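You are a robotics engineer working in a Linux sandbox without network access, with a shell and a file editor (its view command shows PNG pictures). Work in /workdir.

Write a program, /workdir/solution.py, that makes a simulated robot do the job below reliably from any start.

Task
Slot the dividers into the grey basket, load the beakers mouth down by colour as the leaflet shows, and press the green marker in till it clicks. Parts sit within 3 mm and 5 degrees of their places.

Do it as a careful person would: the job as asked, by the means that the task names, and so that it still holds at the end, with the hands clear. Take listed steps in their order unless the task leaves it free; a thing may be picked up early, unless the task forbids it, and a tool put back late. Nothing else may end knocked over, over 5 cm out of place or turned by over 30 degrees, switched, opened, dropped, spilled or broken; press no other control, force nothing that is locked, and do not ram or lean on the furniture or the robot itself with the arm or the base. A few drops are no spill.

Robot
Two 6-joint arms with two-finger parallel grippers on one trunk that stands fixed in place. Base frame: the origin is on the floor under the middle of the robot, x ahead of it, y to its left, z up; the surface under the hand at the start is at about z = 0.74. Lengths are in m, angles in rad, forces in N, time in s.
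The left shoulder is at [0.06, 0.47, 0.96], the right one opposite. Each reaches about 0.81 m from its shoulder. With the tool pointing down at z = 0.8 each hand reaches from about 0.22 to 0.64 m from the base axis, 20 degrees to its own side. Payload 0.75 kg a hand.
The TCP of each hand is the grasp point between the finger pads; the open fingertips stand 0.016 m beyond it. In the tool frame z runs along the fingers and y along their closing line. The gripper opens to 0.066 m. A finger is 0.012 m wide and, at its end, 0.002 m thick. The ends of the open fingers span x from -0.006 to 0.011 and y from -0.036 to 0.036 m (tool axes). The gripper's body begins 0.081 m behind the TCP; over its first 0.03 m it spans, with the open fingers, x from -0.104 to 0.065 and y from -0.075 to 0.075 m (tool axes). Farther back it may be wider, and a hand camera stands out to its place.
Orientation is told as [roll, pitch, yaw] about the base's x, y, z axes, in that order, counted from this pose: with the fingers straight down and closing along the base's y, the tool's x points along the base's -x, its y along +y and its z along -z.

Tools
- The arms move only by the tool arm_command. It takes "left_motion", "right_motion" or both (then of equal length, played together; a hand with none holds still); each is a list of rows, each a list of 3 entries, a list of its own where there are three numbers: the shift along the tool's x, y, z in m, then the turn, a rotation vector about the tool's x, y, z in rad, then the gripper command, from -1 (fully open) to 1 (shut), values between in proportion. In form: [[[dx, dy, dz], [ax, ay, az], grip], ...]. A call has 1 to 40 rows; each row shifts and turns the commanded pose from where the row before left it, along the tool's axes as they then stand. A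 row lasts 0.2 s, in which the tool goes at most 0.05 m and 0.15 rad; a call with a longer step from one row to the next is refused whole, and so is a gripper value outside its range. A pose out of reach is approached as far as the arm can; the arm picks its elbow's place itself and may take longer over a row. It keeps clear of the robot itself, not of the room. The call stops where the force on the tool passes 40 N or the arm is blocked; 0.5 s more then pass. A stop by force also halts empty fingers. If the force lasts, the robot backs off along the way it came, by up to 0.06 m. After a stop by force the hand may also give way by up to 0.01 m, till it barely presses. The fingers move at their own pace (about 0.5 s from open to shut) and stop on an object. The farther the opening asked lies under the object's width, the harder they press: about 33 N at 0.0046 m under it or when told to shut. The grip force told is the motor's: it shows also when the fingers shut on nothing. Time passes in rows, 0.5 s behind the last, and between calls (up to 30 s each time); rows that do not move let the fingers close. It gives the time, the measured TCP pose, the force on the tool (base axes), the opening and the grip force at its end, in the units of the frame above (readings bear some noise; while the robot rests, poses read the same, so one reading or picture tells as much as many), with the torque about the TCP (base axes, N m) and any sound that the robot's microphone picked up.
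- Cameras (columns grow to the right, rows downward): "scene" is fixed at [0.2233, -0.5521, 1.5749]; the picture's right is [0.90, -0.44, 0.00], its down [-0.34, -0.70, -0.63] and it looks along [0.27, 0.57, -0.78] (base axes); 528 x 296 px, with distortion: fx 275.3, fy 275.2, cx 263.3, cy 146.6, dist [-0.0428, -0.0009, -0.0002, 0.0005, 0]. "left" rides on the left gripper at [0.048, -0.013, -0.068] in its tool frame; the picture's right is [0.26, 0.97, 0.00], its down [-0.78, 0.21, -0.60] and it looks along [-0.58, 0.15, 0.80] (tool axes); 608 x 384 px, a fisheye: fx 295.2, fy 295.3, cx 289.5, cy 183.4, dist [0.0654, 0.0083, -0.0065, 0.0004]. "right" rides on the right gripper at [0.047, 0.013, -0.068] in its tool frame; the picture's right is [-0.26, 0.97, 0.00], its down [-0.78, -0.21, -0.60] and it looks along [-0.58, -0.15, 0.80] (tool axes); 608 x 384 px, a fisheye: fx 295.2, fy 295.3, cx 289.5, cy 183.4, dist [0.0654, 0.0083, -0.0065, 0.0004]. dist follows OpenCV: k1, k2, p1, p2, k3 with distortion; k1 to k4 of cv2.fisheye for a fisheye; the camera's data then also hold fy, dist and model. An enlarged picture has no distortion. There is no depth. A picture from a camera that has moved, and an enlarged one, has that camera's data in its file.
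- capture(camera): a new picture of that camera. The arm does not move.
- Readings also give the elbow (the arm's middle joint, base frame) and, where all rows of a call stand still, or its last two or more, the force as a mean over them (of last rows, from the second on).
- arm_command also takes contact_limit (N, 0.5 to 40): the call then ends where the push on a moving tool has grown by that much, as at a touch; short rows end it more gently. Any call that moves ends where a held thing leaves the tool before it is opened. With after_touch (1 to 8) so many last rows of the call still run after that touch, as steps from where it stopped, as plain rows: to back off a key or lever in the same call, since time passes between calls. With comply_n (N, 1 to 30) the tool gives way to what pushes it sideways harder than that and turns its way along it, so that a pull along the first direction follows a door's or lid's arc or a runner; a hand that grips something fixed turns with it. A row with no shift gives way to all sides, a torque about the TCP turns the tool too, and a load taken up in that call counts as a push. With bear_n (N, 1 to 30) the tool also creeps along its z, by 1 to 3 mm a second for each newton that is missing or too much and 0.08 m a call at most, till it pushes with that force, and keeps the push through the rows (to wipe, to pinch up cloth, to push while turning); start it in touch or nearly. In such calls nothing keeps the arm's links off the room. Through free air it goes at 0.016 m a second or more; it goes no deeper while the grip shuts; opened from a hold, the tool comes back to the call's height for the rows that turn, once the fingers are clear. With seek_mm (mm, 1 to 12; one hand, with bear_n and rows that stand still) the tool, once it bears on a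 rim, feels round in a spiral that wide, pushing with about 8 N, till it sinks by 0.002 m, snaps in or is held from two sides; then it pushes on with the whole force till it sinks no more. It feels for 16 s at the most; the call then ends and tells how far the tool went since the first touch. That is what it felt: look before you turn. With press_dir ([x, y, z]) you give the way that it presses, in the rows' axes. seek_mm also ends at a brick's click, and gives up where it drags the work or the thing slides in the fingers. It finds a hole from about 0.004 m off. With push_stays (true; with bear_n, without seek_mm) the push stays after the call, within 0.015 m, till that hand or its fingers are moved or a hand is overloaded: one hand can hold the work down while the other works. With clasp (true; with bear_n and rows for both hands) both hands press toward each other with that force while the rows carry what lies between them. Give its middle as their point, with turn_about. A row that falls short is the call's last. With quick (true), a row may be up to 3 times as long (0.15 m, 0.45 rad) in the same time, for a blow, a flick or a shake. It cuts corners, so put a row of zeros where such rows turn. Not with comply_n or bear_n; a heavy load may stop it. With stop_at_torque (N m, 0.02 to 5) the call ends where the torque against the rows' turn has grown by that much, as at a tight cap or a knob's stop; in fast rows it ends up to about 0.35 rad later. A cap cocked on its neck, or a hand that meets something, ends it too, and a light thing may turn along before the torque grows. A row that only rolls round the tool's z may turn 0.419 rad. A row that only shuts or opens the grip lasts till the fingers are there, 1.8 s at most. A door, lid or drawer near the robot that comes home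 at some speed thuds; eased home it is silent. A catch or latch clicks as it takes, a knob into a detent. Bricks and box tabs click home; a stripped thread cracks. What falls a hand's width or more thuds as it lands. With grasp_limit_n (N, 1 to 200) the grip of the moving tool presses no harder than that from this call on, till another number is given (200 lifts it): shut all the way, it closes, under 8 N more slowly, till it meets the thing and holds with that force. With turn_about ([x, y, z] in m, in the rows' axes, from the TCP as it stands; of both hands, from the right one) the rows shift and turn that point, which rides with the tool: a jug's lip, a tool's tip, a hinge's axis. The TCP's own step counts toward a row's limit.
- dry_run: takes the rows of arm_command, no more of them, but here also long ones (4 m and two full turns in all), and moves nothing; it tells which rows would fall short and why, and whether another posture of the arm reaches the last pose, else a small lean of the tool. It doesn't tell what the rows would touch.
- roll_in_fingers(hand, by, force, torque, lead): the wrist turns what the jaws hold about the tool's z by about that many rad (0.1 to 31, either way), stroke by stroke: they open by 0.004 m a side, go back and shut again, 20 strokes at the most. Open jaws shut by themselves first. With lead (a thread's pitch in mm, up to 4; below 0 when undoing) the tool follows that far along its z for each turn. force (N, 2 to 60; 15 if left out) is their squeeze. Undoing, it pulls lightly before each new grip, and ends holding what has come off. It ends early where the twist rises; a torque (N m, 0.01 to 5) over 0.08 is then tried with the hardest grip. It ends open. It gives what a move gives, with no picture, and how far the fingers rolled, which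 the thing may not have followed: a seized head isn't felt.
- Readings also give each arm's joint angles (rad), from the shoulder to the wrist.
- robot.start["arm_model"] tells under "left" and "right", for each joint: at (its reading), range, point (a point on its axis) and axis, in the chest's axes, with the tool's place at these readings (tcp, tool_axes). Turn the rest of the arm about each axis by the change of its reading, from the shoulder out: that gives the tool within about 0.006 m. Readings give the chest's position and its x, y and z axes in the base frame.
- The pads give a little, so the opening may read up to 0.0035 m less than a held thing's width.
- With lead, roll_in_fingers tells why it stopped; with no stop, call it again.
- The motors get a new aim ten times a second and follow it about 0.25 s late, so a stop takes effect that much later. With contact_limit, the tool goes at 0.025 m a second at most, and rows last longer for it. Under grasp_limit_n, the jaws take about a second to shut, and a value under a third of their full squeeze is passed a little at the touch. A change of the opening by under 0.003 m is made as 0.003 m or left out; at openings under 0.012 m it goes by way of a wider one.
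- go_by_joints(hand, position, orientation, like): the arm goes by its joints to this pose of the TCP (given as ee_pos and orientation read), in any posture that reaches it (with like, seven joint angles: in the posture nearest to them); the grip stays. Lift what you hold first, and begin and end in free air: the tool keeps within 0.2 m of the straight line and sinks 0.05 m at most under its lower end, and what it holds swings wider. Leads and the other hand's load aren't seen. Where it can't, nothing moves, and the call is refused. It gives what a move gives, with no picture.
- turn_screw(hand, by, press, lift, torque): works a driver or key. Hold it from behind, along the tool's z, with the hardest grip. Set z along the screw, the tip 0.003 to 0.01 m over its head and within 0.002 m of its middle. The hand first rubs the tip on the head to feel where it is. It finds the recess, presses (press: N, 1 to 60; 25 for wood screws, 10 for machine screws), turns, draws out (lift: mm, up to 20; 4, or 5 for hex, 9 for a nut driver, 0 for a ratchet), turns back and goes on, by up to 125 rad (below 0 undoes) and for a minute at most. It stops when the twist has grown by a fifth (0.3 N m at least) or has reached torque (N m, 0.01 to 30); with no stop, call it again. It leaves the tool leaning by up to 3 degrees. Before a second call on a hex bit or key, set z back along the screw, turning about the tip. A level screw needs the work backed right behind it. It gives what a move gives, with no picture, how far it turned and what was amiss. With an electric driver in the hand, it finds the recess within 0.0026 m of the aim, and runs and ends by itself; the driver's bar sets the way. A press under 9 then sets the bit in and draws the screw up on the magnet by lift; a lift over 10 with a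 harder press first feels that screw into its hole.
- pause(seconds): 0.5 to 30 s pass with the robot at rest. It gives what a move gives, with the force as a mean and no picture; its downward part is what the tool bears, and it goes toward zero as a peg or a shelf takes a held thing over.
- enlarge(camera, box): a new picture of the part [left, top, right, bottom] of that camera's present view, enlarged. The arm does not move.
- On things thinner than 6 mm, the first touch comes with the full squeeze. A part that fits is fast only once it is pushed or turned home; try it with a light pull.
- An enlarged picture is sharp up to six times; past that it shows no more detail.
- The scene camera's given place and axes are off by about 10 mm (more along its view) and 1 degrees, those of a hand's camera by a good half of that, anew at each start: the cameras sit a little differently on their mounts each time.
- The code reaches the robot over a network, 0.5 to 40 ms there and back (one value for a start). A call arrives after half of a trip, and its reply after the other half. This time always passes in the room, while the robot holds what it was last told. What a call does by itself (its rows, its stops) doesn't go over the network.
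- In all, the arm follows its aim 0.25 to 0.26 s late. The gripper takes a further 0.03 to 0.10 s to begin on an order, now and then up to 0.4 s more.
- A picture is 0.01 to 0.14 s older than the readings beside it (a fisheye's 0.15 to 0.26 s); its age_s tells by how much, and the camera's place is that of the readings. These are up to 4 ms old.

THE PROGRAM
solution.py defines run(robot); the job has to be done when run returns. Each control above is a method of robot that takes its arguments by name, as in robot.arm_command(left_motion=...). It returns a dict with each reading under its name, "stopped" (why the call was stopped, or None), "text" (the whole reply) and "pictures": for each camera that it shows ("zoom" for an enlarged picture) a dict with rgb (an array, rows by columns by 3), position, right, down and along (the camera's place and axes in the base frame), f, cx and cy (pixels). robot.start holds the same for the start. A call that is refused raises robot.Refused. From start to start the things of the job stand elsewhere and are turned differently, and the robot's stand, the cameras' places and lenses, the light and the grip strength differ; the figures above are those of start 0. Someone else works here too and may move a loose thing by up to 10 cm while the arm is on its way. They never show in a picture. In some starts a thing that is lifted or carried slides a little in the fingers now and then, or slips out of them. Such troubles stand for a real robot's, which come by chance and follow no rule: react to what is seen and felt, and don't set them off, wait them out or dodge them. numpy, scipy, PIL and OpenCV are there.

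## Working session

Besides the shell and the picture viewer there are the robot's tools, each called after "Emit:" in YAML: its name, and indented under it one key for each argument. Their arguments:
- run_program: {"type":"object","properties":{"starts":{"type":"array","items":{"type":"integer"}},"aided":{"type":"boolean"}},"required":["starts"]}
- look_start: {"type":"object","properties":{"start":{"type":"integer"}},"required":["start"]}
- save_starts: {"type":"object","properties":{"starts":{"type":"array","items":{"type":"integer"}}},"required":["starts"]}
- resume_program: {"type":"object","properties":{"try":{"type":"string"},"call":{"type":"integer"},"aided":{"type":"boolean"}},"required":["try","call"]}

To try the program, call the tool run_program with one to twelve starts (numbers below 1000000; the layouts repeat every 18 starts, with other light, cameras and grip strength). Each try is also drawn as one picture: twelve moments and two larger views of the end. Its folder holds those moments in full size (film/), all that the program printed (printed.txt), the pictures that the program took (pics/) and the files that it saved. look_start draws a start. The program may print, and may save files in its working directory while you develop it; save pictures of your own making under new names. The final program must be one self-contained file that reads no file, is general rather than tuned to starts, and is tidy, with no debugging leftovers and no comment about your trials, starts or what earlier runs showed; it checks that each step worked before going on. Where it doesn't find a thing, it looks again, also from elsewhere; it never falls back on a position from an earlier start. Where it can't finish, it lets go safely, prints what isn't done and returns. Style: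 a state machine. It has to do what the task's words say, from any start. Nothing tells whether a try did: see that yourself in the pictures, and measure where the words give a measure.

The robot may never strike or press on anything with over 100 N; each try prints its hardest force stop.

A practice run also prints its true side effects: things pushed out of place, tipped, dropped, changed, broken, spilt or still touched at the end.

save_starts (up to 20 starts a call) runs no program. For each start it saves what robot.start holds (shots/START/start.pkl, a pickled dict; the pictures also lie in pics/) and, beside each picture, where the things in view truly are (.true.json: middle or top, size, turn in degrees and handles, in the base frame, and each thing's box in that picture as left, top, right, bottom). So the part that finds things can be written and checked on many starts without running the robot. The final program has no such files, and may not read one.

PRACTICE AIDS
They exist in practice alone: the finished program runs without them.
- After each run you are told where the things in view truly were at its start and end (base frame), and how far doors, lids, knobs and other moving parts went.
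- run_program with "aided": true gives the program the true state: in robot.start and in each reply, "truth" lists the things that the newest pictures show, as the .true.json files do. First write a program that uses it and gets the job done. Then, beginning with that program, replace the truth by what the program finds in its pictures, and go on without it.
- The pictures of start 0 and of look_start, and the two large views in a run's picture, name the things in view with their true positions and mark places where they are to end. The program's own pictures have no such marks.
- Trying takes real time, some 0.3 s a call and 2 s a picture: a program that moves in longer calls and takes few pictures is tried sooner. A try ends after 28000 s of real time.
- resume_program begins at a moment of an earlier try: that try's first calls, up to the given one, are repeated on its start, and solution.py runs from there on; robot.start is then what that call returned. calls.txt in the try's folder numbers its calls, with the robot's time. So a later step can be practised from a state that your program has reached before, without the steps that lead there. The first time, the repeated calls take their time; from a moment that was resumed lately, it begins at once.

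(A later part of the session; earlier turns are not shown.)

```bash
cd /workdir && sed -n 540,1060p solution.py
```

```text
    way = eye - points + 1e-12
    for low, high in boxes:
        a, b = (low + 3e-4 - points) / way, (high - 3e-4 - points) / way
        near, far = np.minimum(a, b).max(1), np.maximum(a, b).min(1)
        hidden |= (near < far) & (far > 0) & (near < 1)
    return hidden


def box_distance(box, points):
    return np.max(np.maximum(box[0] - points, points - box[1]), -1)


class Part:
    """A thing on the table: its pose T in the base frame, its looks and the room that it takes."""

    faint, enough, spacing, colour = 0.025, 0.2, 0, None
    unfinished = fixed = toppled = False
    settings = 0
    least_match, least_count, overreach = 0.6, 60, 0.003

    def __init__(self, name, T):
        self.name, self.T = name, T

    place = property(lambda self: self.T[:3, 3])

    @classmethod
    def good(cls, fit, lenience=0.0):
        return fit.match > cls.least_match - lenience and fit.count >= cls.least_count

    def corners(self, margin=0.0):
        """Corners of a box round the part, in the base frame."""
        boxes = np.array(self.boxes)
        return apply(self.T, box_corners([boxes[:, 0].min(0) - margin, boxes[:, 1].max(0) + margin]))

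    def image(self, view):
        return view.grey

    def hides(self, points, eye):
        return boxes_hide(self.boxes, points, eye)

    def clearance(self, points):
        """How far points of the base frame stay from the part."""
        local = apply(inverse(self.T), points)
        return np.min([box_distance(box, local) for box in self.boxes], 0)

    def visible(self, view, T, others, edges=None):
        """The edges that a view shows if the part's pose in the camera's frame is T."""
        eye = inverse(T)[:3, 3]
        edges = self.edges(eye) if edges is None else edges
        edges = edges[((unit(eye - edges.point) * edges.face).sum(1) > 0.08) | ~edges.face.any(1)]
        edges = edges[view.usable(view.project(apply(T, edges.point)))]
        if self.spacing:
            placed = edges.moved(T)
            length = np.linalg.norm(view.project(placed.point + self.spacing * placed.along) - view.project(placed.point), axis=1)
            edges = edges[(edges.point @ [711.3, 1013.7, 1309.1]) % 1 < length / 2.5]
        for other in others:
            if other is not self:
                into = inverse(other.T) @ view.pose
                edges = edges[~self.lost_to(other, edges.moved(into @ T), into[:3, 3])]
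        return edges

    def lost_to(self, other, edges, eye):
        """Which edges, given in another part's frame, that part hides, or lies behind in the same colour."""
        lost = other.hides(edges.point, eye)
        if self.colour and other.colour == self.colour:
            lost |= other.hides(edges.point, edges.point + 3 * (edges.point - eye))
        return lost

    def probe(self, view, others, points):
        """The pixels of those of some points on the part that a view shows."""
        points = apply(self.T, points)
        for other in others:
            if other is not self:
                points = points[~other.hides(apply(inverse(other.T), points), (inverse(other.T) @ view.pose)[:3, 3])]
        uv = view.pixels_of(points)
        return uv[view.usable(uv)]

    def scale(self, view, T):
        """Pixels a metre at the part."""
        return view.focal[0] / np.linalg.norm(apply(T, self.middle))

    def refine(self, view, T, others, sigma, doubt=0.002):
        """Fits the part near the pose T in the camera's frame."""
        least = max(1.2, view.focal[0] / 500)
        spans = np.geomspace(np.clip(doubt * self.scale(view, T), 2 * least, 25), least, 5)
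        return fit_edges(view, lambda T: self.visible(view, T, others), T, sigma, spans, self.image(view),
                         self.faint, self.enough)

    def search(self, view, T, others, moves, step, count=1):
        """The best of the poses T @ move, which lie about a step apart."""
        edges = self.visible(view, T, others)
        if len(edges) < 8:
            return [T]
        blur = np.clip(0.6 * step * self.scale(view, T), 1, 8)
        scores = search_edges(view, edges[::1 + len(edges) // 400], T, moves, blur, self.image(view), self.enough)
        return [T @ move for move in best_apart(moves, scores, count, 4 * step)]

    def locate(self, view, others, reach, swing=0.0, lean=0.004, lift=0.0007):
        """Fits the part as it stands, within some reach and turn of its pose. Gives its pose and the fit."""
        T, step = inverse(view.pose) @ self.T, max(0.0012, reach / 10)
        moves = level_moves(reach, step, swing, step / 0.1)
        fits = [self.refine(view, start, others, [0.003, 0.003, lift, lean, 0.004, 0.02], 1.5 * step)
                for start in [T] + self.search(view, T, others, moves, step, 2)]
        fit = max(fits, key=lambda fit: fit.match + 0.02 * (fit is fits[0]))
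        return view.pose @ fit.T, fit

    def locate_held(self, view, others, across):
        """Fits the part as it may have slid and turned between the pads; across is the doubt along their closing line."""
        T, ticks, to_pinch = inverse(view.pose) @ self.T, np.arange(-7, 8), np.eye(6)
        to_pinch[:3, 3:] = np.cross(np.eye(3), self.pinch).T
        prior = to_pinch.T @ sureness(0.005, across, 0.005, 0.008, 0.08, 0.003) @ to_pinch
        fits = [self.refine(view, T, others, prior, 0.0025)]
        for step, tip_step in ((0.0018, self.tip_step), (0.003, 2.5 * self.tip_step)):
            moves = np.array([shift(step * x, 0, step * z) @ about(self.pinch, pose(rot([0, tip_step * tip, 0])))
                              for x, z, tip in itertools.product(ticks, ticks, ticks)])
            starts = self.search(view, T, others, moves, step, 2)
            fits += [self.refine(view, start, others, prior, 1.4 * step) for start in starts]
            fit = max(fits, key=lambda fit: fit.match + 0.03 * (fit is fits[0]))
            if fit.match > self.least_match + 0.1:
                break
        return view.pose @ fit.T, fit

    def share(self, view, T, others, edges=None):
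        """How many edges a view could show of the part at the pose T, and the share that it does show."""
        edges = self.visible(view, T, others, edges)
        if not len(edges):
            return 0, 0.0
        uv, normal, signed = edge_frames(view, edges, T)
        near = max(1, view.focal[0] / 400)
        offset, strength = find_steps(self.image(view), uv, normal, signed, 2 * near, self.enough)
        return len(edges), np.mean((np.abs(offset) < near) & (strength > 1.5 * self.faint))


class Basket(Part):
    """The body's edges leave out the boss, so that they fit from both ends."""

    middle, width, opening, squeeze = RIM / 2 * UP, WALL, 0.024, 200
    least_match, least_count, marked = 0.66, 100, False
    rim = box_corners([[*-BASKET_HALF, RIM], [*BASKET_HALF, RIM]])[::2]

    def __init__(self, T):
        super().__init__('basket', T)
        self.body, self.boss, self.boxes = Edges(), Edges(), [BOSS]
        for i, j in itertools.product(range(-6, 7), repeat=2):
            self.body.rectangle([*(GRID_PITCH * [i, j]), FLOOR], [GRID_HOLE[0] / 2, 0, 0], [0, GRID_HOLE[1] / 2, 0],
                                1, UP, 1, 0.2)
        for axis, sign in itertools.product((0, 1), (-1, 1)):
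            self._add_wall(axis, sign * np.eye(3)[axis], np.eye(3)[1 - axis])
        self.boss.arc(SOCKET_RADIUS, 0, np.arange(16) * np.pi / 8, 1)
        self.boss = self.boss.moved(shift(SOCKET))
        (x, y0, _), (_, y1, _) = BOSS
        for a, b in (((x, y0 + 0.003), (x, y1 - 0.003)), ((-x, y0 + 0.003), (-x, y1 - 0.003)),
                     ((x + 0.003, y0), (-x - 0.003, y0))):
            self.boss.line([*a, RIM], [*b, RIM], 0.003)

    def _add_wall(self, axis, out, along):
        outer, half, pitch = BASKET_HALF[axis], BASKET_HALF[1 - axis], CELL_PITCH[1 - axis]
        inner, top = outer - WALL, RIM * UP
        for a, b in ((-half, -0.016), (0.016, half)) if axis else ((-half, half),):
            self.body.line(out * outer + along * a + top, out * outer + along * b + top, 0.005)
        self.body.line(out * inner - along * (half - WALL) + top, out * inner + along * (half - WALL) + top, 0.005)
        for cell, k in itertools.product((-1, 1) if axis else (-1, 0, 1), (-1, 0, 1)):
            for depth, face in ((inner, -out), (outer, out)):
                self.body.rectangle(out * depth + along * (cell * pitch + k * 0.014) + 0.0273 * UP,
                                    along * 0.004, 0.0133 * UP, 0.009, face, weight=0.6)
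        for groove, k in itertools.product((-0.5, 0.5), (-0.0077, -0.0027, 0.0027, 0.0077)):
            foot = out * (inner - 0.005) + along * (groove * pitch + k)
            self.body.line(foot + 0.01 * UP, foot + 0.045 * UP, 0.009, -out, weight=0.6)
        corners = np.array([out * inner - along * half, out * outer + along * half + top])
        self.boxes.append(np.array([corners.min(0), corners.max(0)]))

    def edges(self, eye):
        return self.body[~self.hides(self.body.point, eye)]

    def fit(self, view, T, others, doubt=0.003, tilt=0.01):
        """Fits the basket near the pose T in the camera's frame, which may be off by doubt and tilt."""
        def shape(T):
            edges = self.visible(view, T, others)
            return edges[view.colours.vivid[tuple(np.int32(view.project(apply(T, edges.point)) + 0.5).T[::-1])] < 0.5]

        def outline(T):
            edges = shape(T)
            return edges[edges.weight >= 1]

        edges = outline(T) if doubt > 0.012 else shape(T)
        if len(edges) < 30:
            return Fit(T)
        scale, step = self.scale(view, T), max(0.0015, doubt / 8)
        moves = level_moves(doubt, step, min(4 * doubt, 0.1), step / 0.11)
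        scores = search_edges(view, edges[::1 + len(edges) // 400], T, moves, max(1.0, 0.6 * step * scale))
        sigma = [doubt + 0.002] * 3 + [tilt, tilt, tilt + 2 * doubt]
        fits = []
        for move in best_apart(moves, scores, 1 if doubt < 0.005 else 3, 0.006):
            start = T @ move
            if tilt > 0.02:
                start = fit_edges(view, outline, start, sigma, np.array([7, 5, 3, 2]) * 0.001 * scale, enough=0.4).T
            fits.append(fit_edges(view, shape, start, sigma, (max(2.5, 0.0025 * scale), 2.5, 1.5, 1.2)))
        best = best_fit(fits)
        if doubt > 0.007 and best.match > 0.4:
            for step in ((1, 0), (-1, 0), (0, 1), (0, -1)):
                fits.append(fit_edges(view, shape, best.T @ shift(*(GRID_PITCH * step), 0), sigma, (2.5, 1.5, 1.2)))
        return best_fit(fits)

    def fit_by_grid(self, view, T):
        """Fits the empty basket from a very rough pose: locks on to the floor's grid outwards from one spot, and
        then finds by the walls which of its holes is which.
        """
        on_floor = np.abs(self.body.point[:, 2] - FLOOR) < 0.001
        edges = self.visible(view, T, [], self.body[on_floor & ~self.hides(self.body.point, inverse(T)[:3, 3])])
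        if len(edges) < 100:
            return Fit(T)
        spot = edges.point.mean(0)
        radii = np.linalg.norm(edges.point - spot, axis=1)
        moves = np.array([about(spot, move) for move in level_moves(0.0075, 0.0015, 0.25, 0.05)])
        T = T @ moves[search_edges(view, edges[radii < 0.035], T, moves, 1.0).argmax()]
        for radius in (0.035, 0.05, 0.07, 0.1):
            T = fit_edges(view, lambda T: edges[radii < radius], T, [0.01] * 3 + [0.05] * 3, (2.5, 2)).T
        moves = np.array([shift(*(GRID_PITCH * step), 0) for step in itertools.product(range(-4, 5), repeat=2)])
        walls = self.visible(view, T, [])
        scores = search_edges(view, walls[walls.point[:, 2] > FLOOR + 0.001], T, moves, 1.5)
        fits = [fit_edges(view, lambda T: self.visible(view, T, []), T @ move, [0.005] * 3 + [0.03] * 3, (3, 2.5, 1.5, 1.2))
                for move in best_apart(moves, scores, 3, 0.001)]
        return best_fit(fits)

    def boss_evidence(self, view, T, others):
        """Above zero if the boss is at the end where the pose T has it, below zero if at the other."""
        seen = [self.share(view, T @ way, others, self.boss) for way in (np.eye(4), HALF_TURN)]
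        here, there = ((share - 0.45) * count / len(self.boss) for count, share in seen)
        return here - there

    @staticmethod
    def candidates(view):
        """Rough poses of patches that have the basket's size and colour."""
        colours = view.colours
        like = np.clip(np.minimum((-colours.level - 0.12) / 0.15, colours.cold / 0.06), 0, 1)
        like = np.where(colours.vivid > 0.5, 0.5, like * (colours.level > -1.5))
        plan = Plan(view, TABLE + RIM / 2, (0.15, -0.40), (0.85, 0.55))

        def square(x, y):
            size = np.maximum(np.abs(x), np.abs(y))
            return (size < 0.115) - 1.5 * ((size > 0.125) & (size < 0.15))

        spots = plan.match(plan.of(np.float32(like - 0.4)), square, 0.21, np.arange(18) * np.pi / 36, 2, 0.06, 0.1)
        return [flat_pose(x, y, yaw + quarter) for x, y, yaw in spots for quarter in (0, np.pi / 2)]


class Stand(Part):
    """The wooden board whose clips hold the dividers along its x."""

    middle, faint, enough = np.zeros(3), 0.012, 0.05

    def __init__(self, T):
        super().__init__('stand', T)
        self.boxes = [np.array([[*-STAND_HALF, 0], [*STAND_HALF, STAND_FLOOR]])]

    def image(self, view):
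        return np.maximum(view.colours.excess['yellow'], 0)

    def edges(self, eye):
        edges = Edges()
        edges.rectangle([0, 0, 0], [STAND_HALF[0], 0, 0], [0, STAND_HALF[1], 0], 0.004, (0, 0, 0), -1)
        edges.rows[:, 2] = STAND_FLOOR * (((eye - edges.point) * edges.bright).sum(1) > 0)
        return edges

    def lost_to(self, other, edges, eye):
        """The outline is also lost where the board shows as a mere sliver."""
        return other.hides(edges.point, eye) | other.hides(edges.point + 0.006 * edges.bright, eye)

    def stock(self, view):
        """The dividers that the clips seem to hold, going by their colour."""
        slots, found = [self.T @ shift(0, k * STAND_PITCH, STAND_FLOOR) for k in (-1.5, -0.5, 0.5, 1.5)], []
        for T in sorted(slots, key=lambda T: np.linalg.norm(T[:3, 3] - view.pose[:3, 3])):
            for divider in (Divider(colour, T) for colour in DIVIDER_LENGTH):
                seen, share = divider.coloured(view, found)
                if seen > 0.3 and share > 0.75:
                    found.append(divider)
        return found

    @classmethod
    def find(cls, view):
        """The stand that fits a view best together with its dividers, and the share of its edges that match."""
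        best, highest = (None, 0.0), 12
        for rough, quarter in itertools.product(cls.candidates(view), (0, np.pi / 2)):
            stand = cls(rough @ turn(quarter))
            for start in stand.search(view, inverse(view.pose) @ stand.T, [], level_moves(0.03, 0.003, 0.09, 0.03), 0.003, 3):
                stand = cls(levelled(view.pose @ start))
                stand.T = levelled(stand.locate(view, [], 0.002)[0])
                stand.T = levelled(stand.locate(view, stand.stock(view), 0.008, 0.02)[0])
                stock = stand.stock(view)
                T, fit = stand.locate(view, stock, 0.002)
                merit = fit.match * np.sqrt(fit.count) * (2 + sum(divider.colour == 'black' for divider in stock))
                if merit > highest:
                    best, highest = (cls(levelled(T)), fit.match), merit
        return best

    @staticmethod
    def candidates(view):
        """Rough poses of patches that have the board's size and colour."""
        yellow = view.colours.strength['yellow']
        plan = Plan(view, TABLE + STAND_FLOOR, (0.15, -0.10), (0.95, 0.85))

        def board(x, y):
            beyond = np.maximum(np.abs(x) - STAND_HALF[0], np.abs(y) - STAND_HALF[1])
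            return (beyond < 0) - 2.0 * ((beyond > 0.003) & (beyond < 0.025))

        wood = plan.of(np.float32((yellow > 0.2) & (yellow < 0.7))) + 0.2 * ~plan.seen
        return [flat_pose(*found) for found in plan.match(wood, board, 0.17, np.arange(45) * np.pi / 45, 2, 0.05, 0.15)]


class Divider(Part):
    """A plate with nine windows and two slots, which open upwards in a black one and downwards in a white one."""

    middle, spacing = DIVIDER_HEIGHT / 2 * UP, 0.0015
    pinch, width, opening, squeeze, tip_step = 0.035 * UP, DIVIDER_THICKNESS, 0.026, 200, 0.02
    turns, tilts = np.array([0, np.pi]), np.arange(-8, 15) * 0.05
    least_match, play = 0.42, (0.012, 0.04)

    def __init__(self, colour, T):
        super().__init__(colour + ' divider', T)
        self.colour, self.half = colour, DIVIDER_LENGTH[colour] / 2
        pitch, height, thick = DIVIDER_PITCH[colour], DIVIDER_HEIGHT, DIVIDER_THICKNESS / 2
        self.boxes = [np.array([[-self.half, -thick, 0], [self.half, thick, height]])]
        self.feet = np.array([[-self.half, 0, 0], [self.half, 0, 0]])
        self.windows = np.array([cell * pitch + k * 0.016 for cell in (-1, 0, 1) for k in (-1, 0, 1)])
        self.sides = Edges()
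        for x in self.windows:
            self.sides.rectangle([x, 0, 0.022], [0.0045, 0, 0], 0.01 * UP, self.spacing, (0, 0, 0), -1, 0.6)
        slotted, plain, out = (height, 0, UP) if colour == 'black' else (0, height, -UP)
        self.sides.line([0.003 - self.half, 0, plain], [self.half - 0.003, 0, plain], self.spacing, bright=-out)
        self.sides.line([0.006 - pitch / 2, 0, slotted], [pitch / 2 - 0.006, 0, slotted], self.spacing, bright=out)
        for sign in (-1, 1):
            way = np.array([sign, 0, 0])
            self.sides.line(way * (pitch / 2 + 0.006) + slotted * UP, way * (self.half - 0.003) + slotted * UP, self.spacing,
                            bright=out)
            self.sides.line(way * self.half + 0.003 * UP, way * self.half + (height - 0.003) * UP, self.spacing, bright=way)
            for wall in (-1, 1):
                foot = way * (pitch / 2 + wall * 0.0027) + slotted * UP
                self.sides.line(foot - 0.006 * out, foot - 0.021 * out, self.spacing, bright=-wall * way, weight=0.6)

    def image(self, view):
        return view.grey if self.colour == 'black' else np.ascontiguousarray(view.log_rgb[..., 2])

    def coloured(self, view, others):
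        """How much of the plate's upper band a view could show, and the share of that which has its colour."""
        band = np.linspace([0.004 - self.half, 0, 0.040], [self.half - 0.004, 0, 0.040], 100)
        uv = self.probe(view, others, band)
        level, yellow = lookup(view.colours.level, uv), lookup(view.colours.strength['yellow'], uv)
        right = level < -0.75 if self.colour == 'black' else (level > -0.6) & (yellow < 0.22)
        return len(uv) / len(band), right.mean() if len(uv) else 0.0

    def edges(self, eye):
        """Outlines, which lie on the far face where a rim looks at the eye, and the creases before those."""
        sides = self.sides
        near = np.array([0, np.sign(eye[1]) * DIVIDER_THICKNESS / 2, 0])
        sight = eye - sides.point
        facing = (sight * sides.bright).sum(1)
        depth = DIVIDER_THICKNESS * np.abs(sight) / (abs(eye[1]) + 1e-6)
        outer = (np.abs(sides.point[:, 0]) > self.half - 1e-4) | (np.abs(sides.point[:, 2] - 0.022) > 0.0219)
        through = outer | ((depth[:, 0] < 0.0045) & (depth[:, 2] < 0.008))
        wide = np.abs(facing) / np.linalg.norm(sight, axis=1) ** 2 > 2
        outline, crease = Edges(), Edges()
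        outline.add(sides.point + np.where(facing > 0, -1, 1)[:, None] * near, sides.along,
                    sides.bright * (through & (self.colour == 'black'))[:, None], sides.weight)
        crease.add(sides.point + near, sides.along, weight=sides.weight / 2)
        return outline[through | (facing <= 0)] + crease[(facing > 0) & wide]


class Round(Part):
    """A solid of revolution, told from its background by its colour.

    Of its profile, pairs of radius and height, every second piece is a plain cone.
    """

    faint, enough, tip_step, creases_within = 0.013, 0.1, 0.04, 0.0
    turns, tilts = np.arange(32) * np.pi / 16, np.arange(19) * 0.05
    least_match, least_count, play = 0.65, 30, (0.0, 0.004)

    def __init__(self, name, colour, T, profile):
        super().__init__(name, T)
        self.colour, self.profile = colour, np.array(profile)
        self.height = self.profile[-1, 1]
        self.middle = self.height / 2 * UP
        self.boxes = [np.array([[-1, -1, 0], [1, 1, 0]]) * self.radius(0) + np.outer([0, self.height], UP)]
        self.width = 2 * self.radius(self.pinch[2])

    def radius(self, z):
        return np.interp(z, self.profile[:, 1], self.profile[:, 0])

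    def image(self, view):
        return np.maximum(view.colours.excess[self.colour], -0.02)

    def edges(self, eye):
        """The outline, where a piece of the surface that faces the eye meets one that does not; from near, also creases."""
        bearing, spread = np.arctan2(eye[1], eye[0]), np.hypot(eye[0], eye[1]) + 1e-9
        corners = np.vstack([[0, 0], self.profile, [0, self.height]])
        normals = unit(np.diff(corners, axis=0))[:, ::-1] * [1, -1]
        bias = (normals * ([0, eye[2]] - corners[:-1])).sum(1)
        angles = (np.arange(96) + 0.5) * np.pi / 48
        facing = (np.outer(normals[:, 0] * spread, np.cos(angles)) + bias[:, None]) / np.linalg.norm(eye)
        edges = Edges()
        for k, (radius, z) in enumerate(self.profile):
            edges.arc(radius, z, bearing + angles[facing[k] * facing[k + 1] < 0], -1)
            if np.linalg.norm(eye) < self.creases_within:
                edges.arc(radius, z, bearing + angles[facing[k:k + 2].min(0) > 0.15], 0, 0.3)
        for k in range(1, len(self.profile), 2):
            cosine = -bias[k] / (normals[k, 0] * spread)
            for out in heading(bearing + np.arccos(cosine) * np.array([1, -1])) if abs(cosine) < 1 else ():
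                edges.line(*(radius * out + z * UP for radius, z in corners[k:k + 2]), corners[1, 0] / 12, bright=-out)
        return edges

    def coloured(self, view, others):
        """How much of the part's top (or middle, if it lies) a view could show, and the share of that which has its colour."""
        ring = self.radius(self.height) * heading(np.arange(12) * np.pi / 6)
        top = np.vstack([0.3 * ring, 0.7 * ring]) + (self.middle if self.toppled else self.height * UP)
        uv = self.probe(view, others, top)
        return len(uv) / len(top), lookup(np.float32(view.colours.mask(self.colour)), uv).mean() if len(uv) else 0.0

    def hides(self, points, eye):
        way = eye - points
        nearest = -(points[:, :2] * way[:, :2]).sum(1) / ((way[:, :2] ** 2).sum(1) + 1e-12)
        ends = (np.array([[0], [self.height]]) - points[:, 2]) / (way[:, 2] + 1e-12)
        first, last = np.maximum(ends.min(0), 0), np.minimum(ends.max(0), 1)
        closest = points + way * np.clip(nearest, first, last)[:, None]
        return (first < last) & (np.hypot(*closest.T[:2]) < self.radius(closest[:, 2]) + 0.002)

    def clearance(self, points):
        x, y, z = np.moveaxis(apply(inverse(self.T), points), -1, 0)
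        return np.maximum(np.hypot(x, y) - self.radius(z), np.maximum(z - self.height, -z))

    def candidates(self, view, floor, count):
        """Rough poses at which the part could stand on a floor, going by colour alone."""
        own = np.float32(view.colours.mask(self.colour))
        covered = np.maximum(own, 0.8 * np.float32(view.colours.vivid > 0.6))
        score = 1.0
        for z, image in ((self.height, own), (self.height / 2, covered), (0, covered)):
            plan = Plan(view, floor + z, step=self.radius(self.height) / 7)
            size = 2 * round(0.9 * self.radius(z) / plan.step) + 1
            disc = np.float32(cv2.getStructuringElement(cv2.MORPH_ELLIPSE, (size, size)))
            unseen = np.float32(~plan.seen) * (0.5 if z == self.height else 0.7)
            score = score * cv2.filter2D(plan.of(image) + unseen, -1, disc / disc.sum())
        score *= cv2.blur(plan.of(own), (4 * size,) * 2) < 0.55 * cv2.blur(np.float32(plan.seen), (4 * size,) * 2)
        return [flat_pose(x, y, 0, floor) for x, y in plan.peaks(score, count, 1.2 * self.radius(self.height), 0.45)]


class Beaker(Round):
    """A beaker stands mouth down, unless it has fallen."""

    pinch, squeeze, feet, overreach = 0.072 * UP, 20, np.zeros((1, 3)), 0.012
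    rings = np.vstack([radius * heading(np.arange(12) * np.pi / 6) + z * UP for radius, z in BEAKER_PROFILE[:4]])
    on_its_side = shift(0.0262 * UP) @ pose(rot([0, -1.622, 0])) @ shift(-0.044 * UP)

    def __init__(self, colour, T):
        super().__init__(colour + ' beaker', colour, T, BEAKER_PROFILE)

    toppled = property(lambda self: lean_of(self.T) > 0.12)
    opening = property(lambda self: OPEN_GAP if self.toppled else 0.062)

    def stray_patch(self, view, others):
        """The pixels of the largest patch of the beaker's colour that none of the others accounts for, or None."""
        mask = np.uint8(view.colours.mask(self.colour) & (view.blocked == 0))
        for other in others:
            if other.name == self.name:
                mask[cv2.dilate(view.outline(apply(inverse(view.pose) @ other.T, self.rings)), np.ones((7, 7))) > 0] = 0
        count, labels = cv2.connectedComponents(cv2.morphologyEx(mask, cv2.MORPH_OPEN, np.ones((5, 5))))
        best, largest = None, self.width ** 2 / 3
        for label in range(1, count):
            uv = np.argwhere(labels == label)[:, ::-1]
            spot = view.ground(uv.mean(0), TABLE + RIM / 2)
            area = len(uv) * (np.linalg.norm(spot - view.pose[:3, 3]) / view.focal[0]) ** 2
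            if view.overlooks(spot) and area > largest:
                best, largest = uv, area
        return best

    def misfits(self, view, patch, poses, others):
        """At each of some poses, the share of a patch that the beaker misses plus that of the beaker which lacks colour."""
        into, eye = np.linalg.inv(poses), view.pose[:3, 3]
        behind = apply_each(into, apply(view.pose, view.rays(patch[::1 + len(patch) // 80])))
        covered = self.hides(behind.reshape(-1, 3), np.repeat(apply_each(into, [eye])[:, 0], behind.shape[1], 0))
        points = apply_each(poses, self.rings * [0.93, 0.93, 0.96] + 0.002 * UP).reshape(-1, 3)
        uv = view.pixels_of(points)
        bare = view.usable(uv) & (lookup(np.float32(view.colours.mask(self.colour)), uv) < 0.5)
        for other in others:
            bare[bare] = ~other.hides(apply(inverse(other.T), points[bare]), apply(inverse(other.T), eye))
        return (~covered).reshape(len(poses), -1).mean(1) + bare.reshape(len(poses), -1).mean(1)

    def locate_fallen(self, sights, others):
        """Fits the beaker, however it lies, to patches in several views. Gives its pose and the share of edges matched."""
        rays = [unit(view.rays(patch).mean(0)) @ view.pose[:3, :3].T for view, patch in sights]
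        across = np.eye(3) - np.einsum('ki,kj->kij', rays, rays)
        centre = np.linalg.solve(across.sum(0), sum(A @ view.pose[:3, 3] for A, (view, _) in zip(across, sights)))
        near = [other for other in others if other.clearance(centre) < 0.15]
        random, poses = np.random.default_rng(0), shift(centre - self.middle)[None]
        for way, angle in ((0.008, 2), (0.007, 0.3), (0.004, 0.15), (0.002, 0.08), (0.001, 0.04)):
            steps = random.normal(size=(1500, 6)) * [way, way, way, angle, angle, 0]
            poses = np.resize(poses, (len(steps), 4, 4)) @ about(self.middle, small_pose(steps))
            poses = poses[np.argsort(sum(self.misfits(view, patch, poses, near) for view, patch in sights))[:40]]
        results = []
        for T in poses[0], poses[0] @ about(self.middle, pose(rot([np.pi, 0, 0]))):
            fits = []
            for doubt, (view, _) in itertools.product((0.005, 0.002), sights):
                prior = sureness(0.008, 0.008, 0.008, 0.15, 0.15, 0.01) + sum(fit.information for fit in fits[-2:]) / 9
                fits.append(self.refine(view, inverse(view.pose) @ T, others, prior, doubt))
                T = view.pose @ fits[-1].T
            results.append((T, np.mean([fit.match for fit in fits[-len(sights):]])))
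        return max(results, key=lambda result: result[1])


class Marker(Round):
    pinch, opening, squeeze, tilts = 0.0105 * UP, 0.028, 200, np.arange(-13, 16) * 0.05
    feet, unfinished, creases_within, least_match = np.array([-PIN_LENGTH * UP]), True, 0.15, 0.6

    def __init__(self, T):
        super().__init__('green marker', 'green', T, CAP_PROFILE)


# ----------------------------------------------------------------------------------------------
# Arms
# ----------------------------------------------------------------------------------------------

LINK = 0.303
WRIST_TO_TCP = 0.2
```

```bash
cd /workdir && sed -n 1060,1470p solution.py
```

```text
WRIST_TO_TCP = 0.2
WRIST_REACH = 0.602
JOINT_STIFFNESS = np.array([43.0, 265.0, 227.0, 10.4, 37.0, 10.4])

# Middles of balls, 0.045 m in radius, that cover the hand.
HAND_BALLS = np.array([(0, 0, -0.015), (0, 0.04, -0.09), (0, -0.04, -0.09), (0.035, 0, -0.08), (-0.07, 0, -0.11), (0, 0, -0.15)])


class Trouble(Exception):
    """A step did not go as it should."""


class Chain:
    """The kinematics of one arm, from the robot's own model."""

    USED = [0, 1, 3, 4, 5, 6]

    def __init__(self, model, chest):
        self.at, self.limits = np.array(model['at'])[self.USED], np.array(model['range'])[self.USED]
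        self.points = np.array(model['point'])[self.USED] + chest
        self.axes = unit(np.array(model['axis'])[self.USED])
        self.home = pose(Rotation.from_matrix(np.transpose(model['tool_axes'])).as_matrix(), chest + model['tcp'])
        self.shoulder = self.points[1]

    def _walk(self, q):
        T, frames = np.eye(4), []
        for R, point in zip(rot(self.axes * (q - self.at)[:, None]), self.points):
            frames.append(T)
            T = T @ pose(R, point - R @ point)
        return T @ self.home, np.array(frames)

    def tool(self, q):
        return self._walk(q)[0]

    def within_limits(self, q):
        """The joint angles q, kept off their ends and with the elbow short of straight."""
        return np.clip(q, np.maximum(self.limits[:, 0] + 0.004, [-9, -9, 0.26, -9, -9, -9]), self.limits[:, 1] - 0.004)

    def jacobian(self, q):
        T, frames = self._walk(q)
        axes = np.einsum('kij,kj->ki', frames[:, :3, :3], self.axes)
        points = np.einsum('kij,kj->ki', frames[:, :3, :3], self.points) + frames[:, :3, 3]
        return T, np.hstack([np.cross(axes, T[:3, 3] - points), axes]).T

    def solve(self, goal, q):
        """The joint angles near q that come closest to a pose, and how far they miss it."""
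        for _ in range(25):
            T, J = self.jacobian(q)
            error = np.r_[goal[:3, 3] - T[:3, 3], rotvec(goal @ inverse(T))]
            if np.abs(error).max() < 2e-6:
                break
            step = np.linalg.solve(J.T @ J + 1e-6 * np.eye(6), J.T @ error)
            q = q + step / max(1, np.abs(step).max() / 0.25)
            q[2] = max(q[2], 0.24)
        return q, np.abs(error).max()

    def to_polar(self, T):
        """Bearing, radius and height of the wrist; then the tool's swing and spin against that bearing."""
        x, y, z = apply(T, [0, 0, -WRIST_TO_TCP]) - self.shoulder
        bearing = np.arctan2(y, x)
        local = rot(-bearing * UP) @ T[:3, :3] @ TOOL_DOWN
        axis = np.cross(UP, local[:, 2])
        swing = unit(axis) * np.arctan2(np.linalg.norm(axis), local[2, 2])
        return np.array([bearing, np.hypot(x, y), z, swing[0], swing[1], yaw_of(rot(-swing) @ local)])

    def from_polar(self, polar):
        bearing, radius, height, swing_x, swing_y, spin = polar
        R = rot(bearing * UP) @ rot([swing_x, swing_y, 0]) @ rot(spin * UP) @ TOOL_DOWN
        return pose(R, self.shoulder + radius * heading(bearing) + height * UP + WRIST_TO_TCP * R[:, 2])

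    def _wrist(self, T):
        """Bearing, elevation and distance of the wrist from the shoulder, and how much farther it could go."""
        x, y, z = np.moveaxis(T[..., :3, 3] - WRIST_TO_TCP * T[..., :3, 2] - self.shoulder, -1, 0)
        elevation, distance = np.arctan2(z, np.hypot(x, y)), np.sqrt(x * x + y * y + z * z)
        reach = np.minimum(WRIST_REACH, 2 * LINK * np.cos(np.maximum(0.21 - elevation, 0)))
        return np.arctan2(y, x), elevation, distance, reach - distance

    def spare(self, T):
        return self._wrist(T)[3]

    def _forearm(self, T):
        bearing, elevation, distance, _ = self._wrist(T)
        slope = (elevation - np.arccos(np.minimum(distance / (2 * LINK), 1)))[..., None]
        return heading(bearing) * np.cos(slope) + UP * np.sin(slope)

    def bulk(self, T):
        """Middles of balls that cover the hand and the forearm, at any array of poses."""
        forearm = apply_each(T, [-WRIST_TO_TCP * UP]) - np.linspace(0, LINK, 6)[:, None] * self._forearm(T)[..., None, :]
        return np.concatenate([apply_each(T, HAND_BALLS), forearm], -2)

    def posture(self, T):
        """The forearm's roll, the wrist's bend and the hand's spin at any array of poses."""
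        forearm, axis = self._forearm(T), T[..., :3, 2]
        hinge = unit(np.cross(forearm, axis))
        roll = np.arccos(np.clip((hinge * heading(self._wrist(T)[0] + np.pi / 2)).sum(-1), -1, 1))
        spin = np.arctan2((hinge * T[..., :3, 0]).sum(-1), (hinge * T[..., :3, 1]).sum(-1))
        return roll, np.arccos(np.clip((forearm * axis).sum(-1), -1, 1)), spin

    def slack(self, T):
        """How much farther than these poses the wrist could go; below zero they are out of reach."""
        bearing, elevation, distance, spare = self._wrist(T)
        roll, bend, spin = self.posture(T)
        easy = (roll < 1.3) & (bend > 0.4) & (bend < 2.05) & (np.abs(spin) < 2.85 - 0.35 * roll)
        off_trunk = np.linalg.norm(apply_each(T, [-WRIST_TO_TCP * UP])[..., 0, :2], axis=-1) > 0.21
        return np.where(easy & off_trunk & (np.abs(bearing) < 1.75) & (distance * np.cos(elevation) > 0.2), spare, -1.0)

    def lean_in(self, T, pivot, spare=0.002):
        """The pose T, leant towards the shoulder about a pivot just as far as the reach and the wrist's bend demand."""
        axis = unit(np.cross(pivot - self.shoulder, UP))
        for angle in np.arange(0, 0.6, 0.004):
            leant = about(pivot, pose(rot(angle * axis))) @ T
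            if self.spare(leant) >= spare and self.posture(leant)[1] < 2.13:
                break
        return leant


class Friction:
    """Learns how far each joint stays behind its command: a sag, and a band against its way of moving."""

    BAND = np.radians([0.10, 0.85, 0.36, 0.15, 0.2, 0.2])
    SCATTER = np.radians([0.08, 0.12, 0.15, 0.13, 0.15, 0.14])

    def __init__(self):
        self.state = np.column_stack([np.zeros(6), self.BAND])
        self.spread = np.array([np.diag([band, 0.25 * band]) ** 2 for band in self.BAND])

    def lag(self, way):
        return self.state[:, 0] + way * self.state[:, 1]

    def loosen(self, travel):
        self.spread[:, 0, 0] += (self.BAND * (0.04 + np.minimum(1.2 * travel, 0.7))) ** 2

    def learn(self, lag, way, sliding):
        surprise = lag - self.lag(way)
        for joint in np.flatnonzero((way != 0) & (sliding | (way * surprise > -self.SCATTER))):
            h, spread = np.array([1, way[joint]]), self.spread[joint]
            gain = spread @ h / (h @ spread @ h + self.SCATTER[joint] ** 2)
            change = surprise[joint] if sliding[joint] else surprise[joint] + way[joint] * self.SCATTER[joint]
            self.state[joint] += gain * change
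            self.spread[joint] = spread - np.outer(gain, h @ spread)


class Arm:
    """Moves a hand to true poses, allowing for the joints' offsets and friction."""

    def __init__(self, robot, side, sounds):
        start = robot.start
        self.robot, self.side, self.sounds = robot, side, sounds
        self.chain = Chain(start['arm_model'][side], np.array(start['chest position']))
        self.rest = tool_pose(self.chain.shoulder + [0.3, 0, 0.04], 0, 0)
        self.offsets, self.grip = np.zeros(6), -1.0
        self.load, self.hold, self.mishaps = None, None, []
        self._take(start)
        self.lens = View(start['pictures'][side])
        self.mount = self.finger_mount = self.told_mount = inverse(self.tool) @ self.lens.pose
        self.command = self.q.copy()
        self.friction = Friction()

    tool = property(lambda self: self.chain.tool(self.q + self.offsets))
    camera = property(lambda self: self.tool @ self.mount)
    gap = property(lambda self: self.reply[self.side + '_finger_gap'])
    holds = property(lambda self: self.load is not None and self.gap > max(0.0012, self.load.width - 0.008))

    def _take(self, reply):
        self.reply = reply
        R = Rotation.from_euler('xyz', reply[self.side + '_orientation']).as_matrix() @ TOOL_DOWN
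        rough = np.array(reply[self.side + '_joint angles'])[Chain.USED]
        self.q = self.chain.solve(pose(R, reply[self.side + '_ee_pos']), rough)[0]
        if reply.get('heard'):
            self.sounds += reply['heard'].split(', ')
        if self.load:
            self.load.T = self.tool @ self.hold

    def _check_load(self):
        if self.load and not self.holds:
            raise Trouble(f'the {self.load.name} has left the {self.side} hand')

    def _send(self, rows, **options):
        self._take(self.robot.arm_command(**{self.side + '_motion': rows}, **options))
        stopped = bool(self.reply['stopped']) or 'short by' in self.reply['text']
        if stopped:
            self.command = self.q + self.friction.lag(0)
            self.friction.loosen(1)
        self._check_load()
        return not stopped

    def _joint_path(self, path):
        q, angles = self.q + self.offsets, []
        for T in path:
            q, miss = self.chain.solve(T, q)
            angles.append(self.chain.within_limits(q - self.offsets))
            if miss > 0.003 or np.abs(angles[-1] + self.offsets - q).max() > 0.03:
                raise Trouble(f'a pose is out of the {self.side} arm\'s reach')
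        return angles

    def follow(self, path, free=True, rest=1, **options):
        """Leads the tool through true poses, one a row, and tells whether it got through them all.

        Free moves, which touch nothing, also teach the arm how far its joints lag.
        """
        angles = self._joint_path(path)
        rows, last = [], self.chain.tool(self.command)
        way, farthest, turning = np.zeros(6), self.q, self.q
        for q in angles:
            moving = (np.abs(q - farthest) > 7e-4) | ((q - farthest) * way > 0)
            turning = np.where(moving & (np.sign(q - farthest) != way), farthest, turning)
            way, farthest = np.where(moving, np.sign(q - farthest), way), np.where(moving, q, farthest)
            self.command = self.chain.within_limits(q + self.friction.lag(way))
            T = self.chain.tool(self.command)
            rows += self._rows(inverse(last) @ T)
            last = T
        rows += self._rows(np.eye(4)) * rest
        self.friction.loosen(np.abs(angles[-1] - self.q)[:3].max())
        for first in range(0, len(rows), 40):
            if not self._send(rows[first:first + 40], **options):
                return False
        if free:
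            self.friction.learn(self.command - self.q, way, (self.q - turning) * way > 0.0015)
        return True

    def _rows(self, step):
        way, turn = step[:3, 3], rotvec(step)
        count = int(max(np.linalg.norm(way) / 0.049, np.linalg.norm(turn) / 0.148)) + 1
        return [[(rot(-turn * i / count) @ way / count).tolist(), (turn / count).tolist(), float(self.grip)]
                for i in range(count)]

    def _go(self, path, **options):
        if not self.follow(path, **options):
            raise Trouble(f'the {self.side} arm was stopped on its way')

    def line(self, goal, step=0.012, **options):
        """Goes straight to a pose."""
        start = self.tool
        way, angles = goal[:3, 3] - start[:3, 3], rotvec(goal @ inverse(start))
        count = int(max(np.linalg.norm(way) / step, np.linalg.norm(angles) / (5 * step))) + 1
        self._go([between(start, goal, k / count) for k in range(1, count + 1)], **options)

    def hoist(self, T, height, step=0.012, **options):
        """Goes straight up or down to some height above the pose T, leaning only where the reach demands it."""
        now = self.tool[2, 3] - T[2, 3]
        self._go([self.above(T, h) for h in np.linspace(now, height, int(abs(height - now) / step) + 2)[1:]], **options)

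    def shrug(self):
        """Lifts the hand by the shoulder joint alone, which works from any posture."""
        self.follow([self.chain.tool(self.q + self.offsets - [0, angle, 0, 0, 0, 0]) for angle in np.arange(1, 9) * 0.03])

    def arc(self, goal, step=0.04):
        """A path to a pose that leads round the shoulder without dipping, and starts and ends gently."""
        start = self.tool
        a, b = self.chain.to_polar(start), self.chain.to_polar(goal)
        change, length = b - a, np.linalg.norm(goal[:3, 3] - start[:3, 3])
        angle = max(np.linalg.norm(change[3:5]), abs(change[5] + change[0]), abs(change[5]))
        count, path = int(max(length / step, angle / (3.2 * step))) + 2, []
        for s in 0.5 - 0.5 * np.cos(np.arange(1, count) / count * np.pi):
            polar = a + s * change
            polar[2] += max(0, start[2, 3] + s * (goal[2, 3] - start[2, 3]) - self.chain.from_polar(polar)[2, 3])
            polar[1] = min(polar[1], np.sqrt(WRIST_REACH ** 2 - polar[2] ** 2))
            path.append(self.chain.from_polar(polar))
        return np.array(path + [goal])

    def swing(self, goal):
        self._go(self.arc(goal))

    def above(self, T, height):
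        """The pose T, raised by some height and leant in if it would be out of reach there."""
        raised = shift(0, 0, height) @ T
        return self.chain.lean_in(raised, raised[:3, 3] - 0.05 * UP)

    def miss(self, goal, point=PINCH):
        """How far the tool is from a pose: the shift of a point in its frame and the turn, in the base's axes."""
        return np.r_[apply(goal, point) - apply(self.tool, point), rotvec(goal @ inverse(self.tool))]

    def _jacobian(self, point):
        tool, J = self.chain.jacobian(self.q + self.offsets)
        J[:3] += np.cross(J[3:].T, tool[:3, :3] @ point).T
        return J

    def settle(self, goal, points=(PINCH,), level=0.0008, height=0.002, tries=7):
        """Corrects the tool's pose in free air, sparing the joints, until some points in its frame are at their goals."""
        weight = np.array([0.0002, 0.0002, 0.0008, 0.008, 0.008, 0.005] * len(points)) ** -2
        for attempt in range(tries + 1):
            errors = np.array([self.miss(goal, point) for point in points])
            worst = max(np.hypot(*errors.T[:2]).max() / level, np.abs(errors[:, 2]).max() / height,
                        np.linalg.norm(errors[0, 3:]) / 0.02)
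            there = worst < 1 + max(0, attempt - 3) / 5
            if there or attempt == tries:
                return there
            J = np.vstack([self._jacobian(point) for point in points])
            change = np.linalg.solve(J.T @ (J * weight[:, None]) + np.eye(6) / 0.015 ** 2, J.T @ (weight * errors.ravel()))
            self.follow([self.chain.tool(self.chain.within_limits(self.q + change) + self.offsets)])

    def lower(self, goal, point=PINCH, step=0.007, most=0.008, steer=0.0):
        """Sinks straight to a pose in short steps, pressing lightly at most; each step takes back a share steer of the drift."""
        extra, aside = 0.0, np.zeros(2)
        for _ in range(40):
            miss = self.miss(goal, point)
            wanted, aside = max(-miss[2] - step, 0), np.clip(aside + steer * miss[:2], -0.003, 0.003)
            if miss[2] > -0.001 or extra > most or not self.follow([shift(*aside, wanted - extra) @ goal], free=False):
                break
            extra = max(extra + np.clip(0.6 * (-self.miss(goal, point)[2] - wanted), -0.002, 0.003), -0.002)

    def push(self, goal, force, point=PINCH):
        """Bears straight down with a force at the pose goal, by leading each joint as far as it will yield."""
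        strain = self._jacobian(point)[2] * -force / JOINT_STIFFNESS
        self._lead(self._joint_path([goal])[0] + strain + self.friction.lag(np.tanh(strain / Friction.BAND)), 4)

    def relax(self, share=1.0):
        """Takes a share of the strain out of the joints, so that the hand does not jump when it lets go."""
        self._lead(self.command + share * (self.q + self.friction.lag(0) - self.command), 2)

    def _lead(self, angles, rows):
        target = self.chain.within_limits(angles)
        poses = [self.chain.tool(self.command + s * (target - self.command)) for s in np.linspace(0, 1, rows + 1)]
        self.command = target
        self._send(sum((self._rows(inverse(a) @ b) for a, b in zip(poses, poses[1:])), []) + self._rows(np.eye(4)))

    def wait(self, seconds=0.5):
        self._take(self.robot.pause(seconds=seconds))

    def set_gap(self, gap, squeeze=200):
        self.grip, self.load = float(np.clip(1 - 2 * gap / OPEN_GAP, -1, 1)), None
        self._send(self._rows(np.eye(4)), grasp_limit_n=squeeze)

    def bear(self, part, T):
        """Notes that the fingers hold a part, which is at the pose T now."""
        self.load, self.hold, part.T = part, inverse(self.tool) @ T, T

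    def frame(self, points):
        """The box of this hand's picture that holds some points, or None if enlarging would not pay."""
        uv, size = self.lens.project(apply(inverse(self.camera), points)), self.lens.size
        low, high = np.clip(uv.min(0) - 12, 0, size), np.clip(uv.max(0) + 12, 0, size)
        half = np.minimum(np.maximum((high - low) / 2, max(52, 0.3 * np.max(high - low))), size / 2)
        middle = np.clip((low + high) / 2, half, size - half)
        return np.int32(np.r_[middle - half, middle + half]).tolist() if half.max() < 190 else None

    def look(self, points=None):
        """A picture from this hand's camera with the fingers masked, enlarged round some points if any are given."""
        self.wait()
        self._check_load()
        box = None if points is None else self.frame(points)
        if box is None:
            view = View(self.robot.capture(camera=self.side)['pictures'][self.side])
        else:
            view = View(self.robot.enlarge(camera=self.side, box=box)['pictures']['zoom'])
        view.arm, view.q, view.pose = self, self.q, self.camera
        block_fingers(view, self.mount, self.gap)
        return view


class Calibration:
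    """Finds the joints' offsets and the cameras' mounts from the hands' views of the basket.

    The unknowns are twelve for each arm and the basket's (x, y, yaw).
    """

    ARM_SIGMA = np.r_[np.radians([1.2, 0.5, 0.6, 2.5, 1.2, 1.5]), [0.0004] * 3, [0.006] * 3]
    FIT_SIGMA = np.r_[[0.0002] * 3, [0.0012] * 3]

    def __init__(self, arms, basket):
        self.arms, self.sightings = list(arms), []
        self.x = np.r_[np.zeros(24), basket[0, 3], basket[1, 3], yaw_of(basket)]
        self._solve()

    basket = property(lambda self: flat_pose(*self.x[24:]))

    def _columns(self, arm):
        return np.r_[12 * self.arms.index(arm) + np.arange(12), 24, 25, 26]

    def _error(self, arm, q, T):
        """How a sighting differs from the basket's expected pose, and the slope of that."""
        x, basket = self.x[self._columns(arm)], self.basket
        tool, J = arm.chain.jacobian(q + x[:6])
        error = pose_vector(inverse(tool @ small_pose(x[6:12]) @ arm.finger_mount @ T) @ basket)
        twists = np.hstack([J, np.kron(np.eye(2), tool[:3, :3])])
        twists[:3] += np.cross(twists[3:].T, basket[:3, 3] - tool[:3, 3]).T
        return error, np.kron(np.eye(2), basket[:3, :3].T) @ np.hstack([-twists, np.eye(6)[:, [0, 1, 5]]])

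    def _expected_spread(self, view):
        J, columns = self._error(view.arm, view.q, inverse(view.pose) @ self.basket)[1], self._columns(view.arm)
        return J @ self.covariance[np.ix_(columns, columns)] @ J.T

    def _fit_spread(self, fit):
        return 9 * np.linalg.inv(fit.information + np.eye(6)) + np.diag(self.FIT_SIGMA ** 2)

    def doubt(self, view):
        """How far the basket may lie from where a view should show it: shift and turn."""
        sigma = np.sqrt(np.diag(self._expected_spread(view)))
        return np.clip(2.5 * sigma[:3].max(), 0.003, 0.03), max(2 * sigma[3:].max(), 0.01)

    def surprise(self, view, fit):
        """How many standard deviations a fit lies from the basket's expected pose."""
        error = self._error(view.arm, view.q, fit.T)[0]
        return np.sqrt(error @ np.linalg.solve(self._fit_spread(fit) + self._expected_spread(view), error))

    def add(self, view, fit):
        self.sightings.append((view.arm, view.q, fit.T, np.linalg.inv(self._fit_spread(fit))))
        self._solve()

    def _solve(self):
        prior = np.r_[self.ARM_SIGMA, self.ARM_SIGMA, 0.05, 0.05, 0.3] ** -2
        for _ in range(3):
            H, pull = np.diag(prior), np.r_[-prior[:24] * self.x[:24], 0, 0, 0]
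            for arm, q, T, weight in self.sightings:
                (error, J), columns = self._error(arm, q, T), self._columns(arm)
                weight = weight / (1 + error @ weight @ error / 60)
                H[np.ix_(columns, columns)] += J.T @ weight @ J
                pull[columns] -= J.T @ weight @ error
            self.covariance = np.linalg.inv(H)
            self.x = self.x + self.covariance @ pull
        for arm, x in zip(self.arms, self.x[:24].reshape(2, 12)):
            arm.offsets, arm.mount = x[:6], small_pose(x[6:]) @ arm.finger_mount
```

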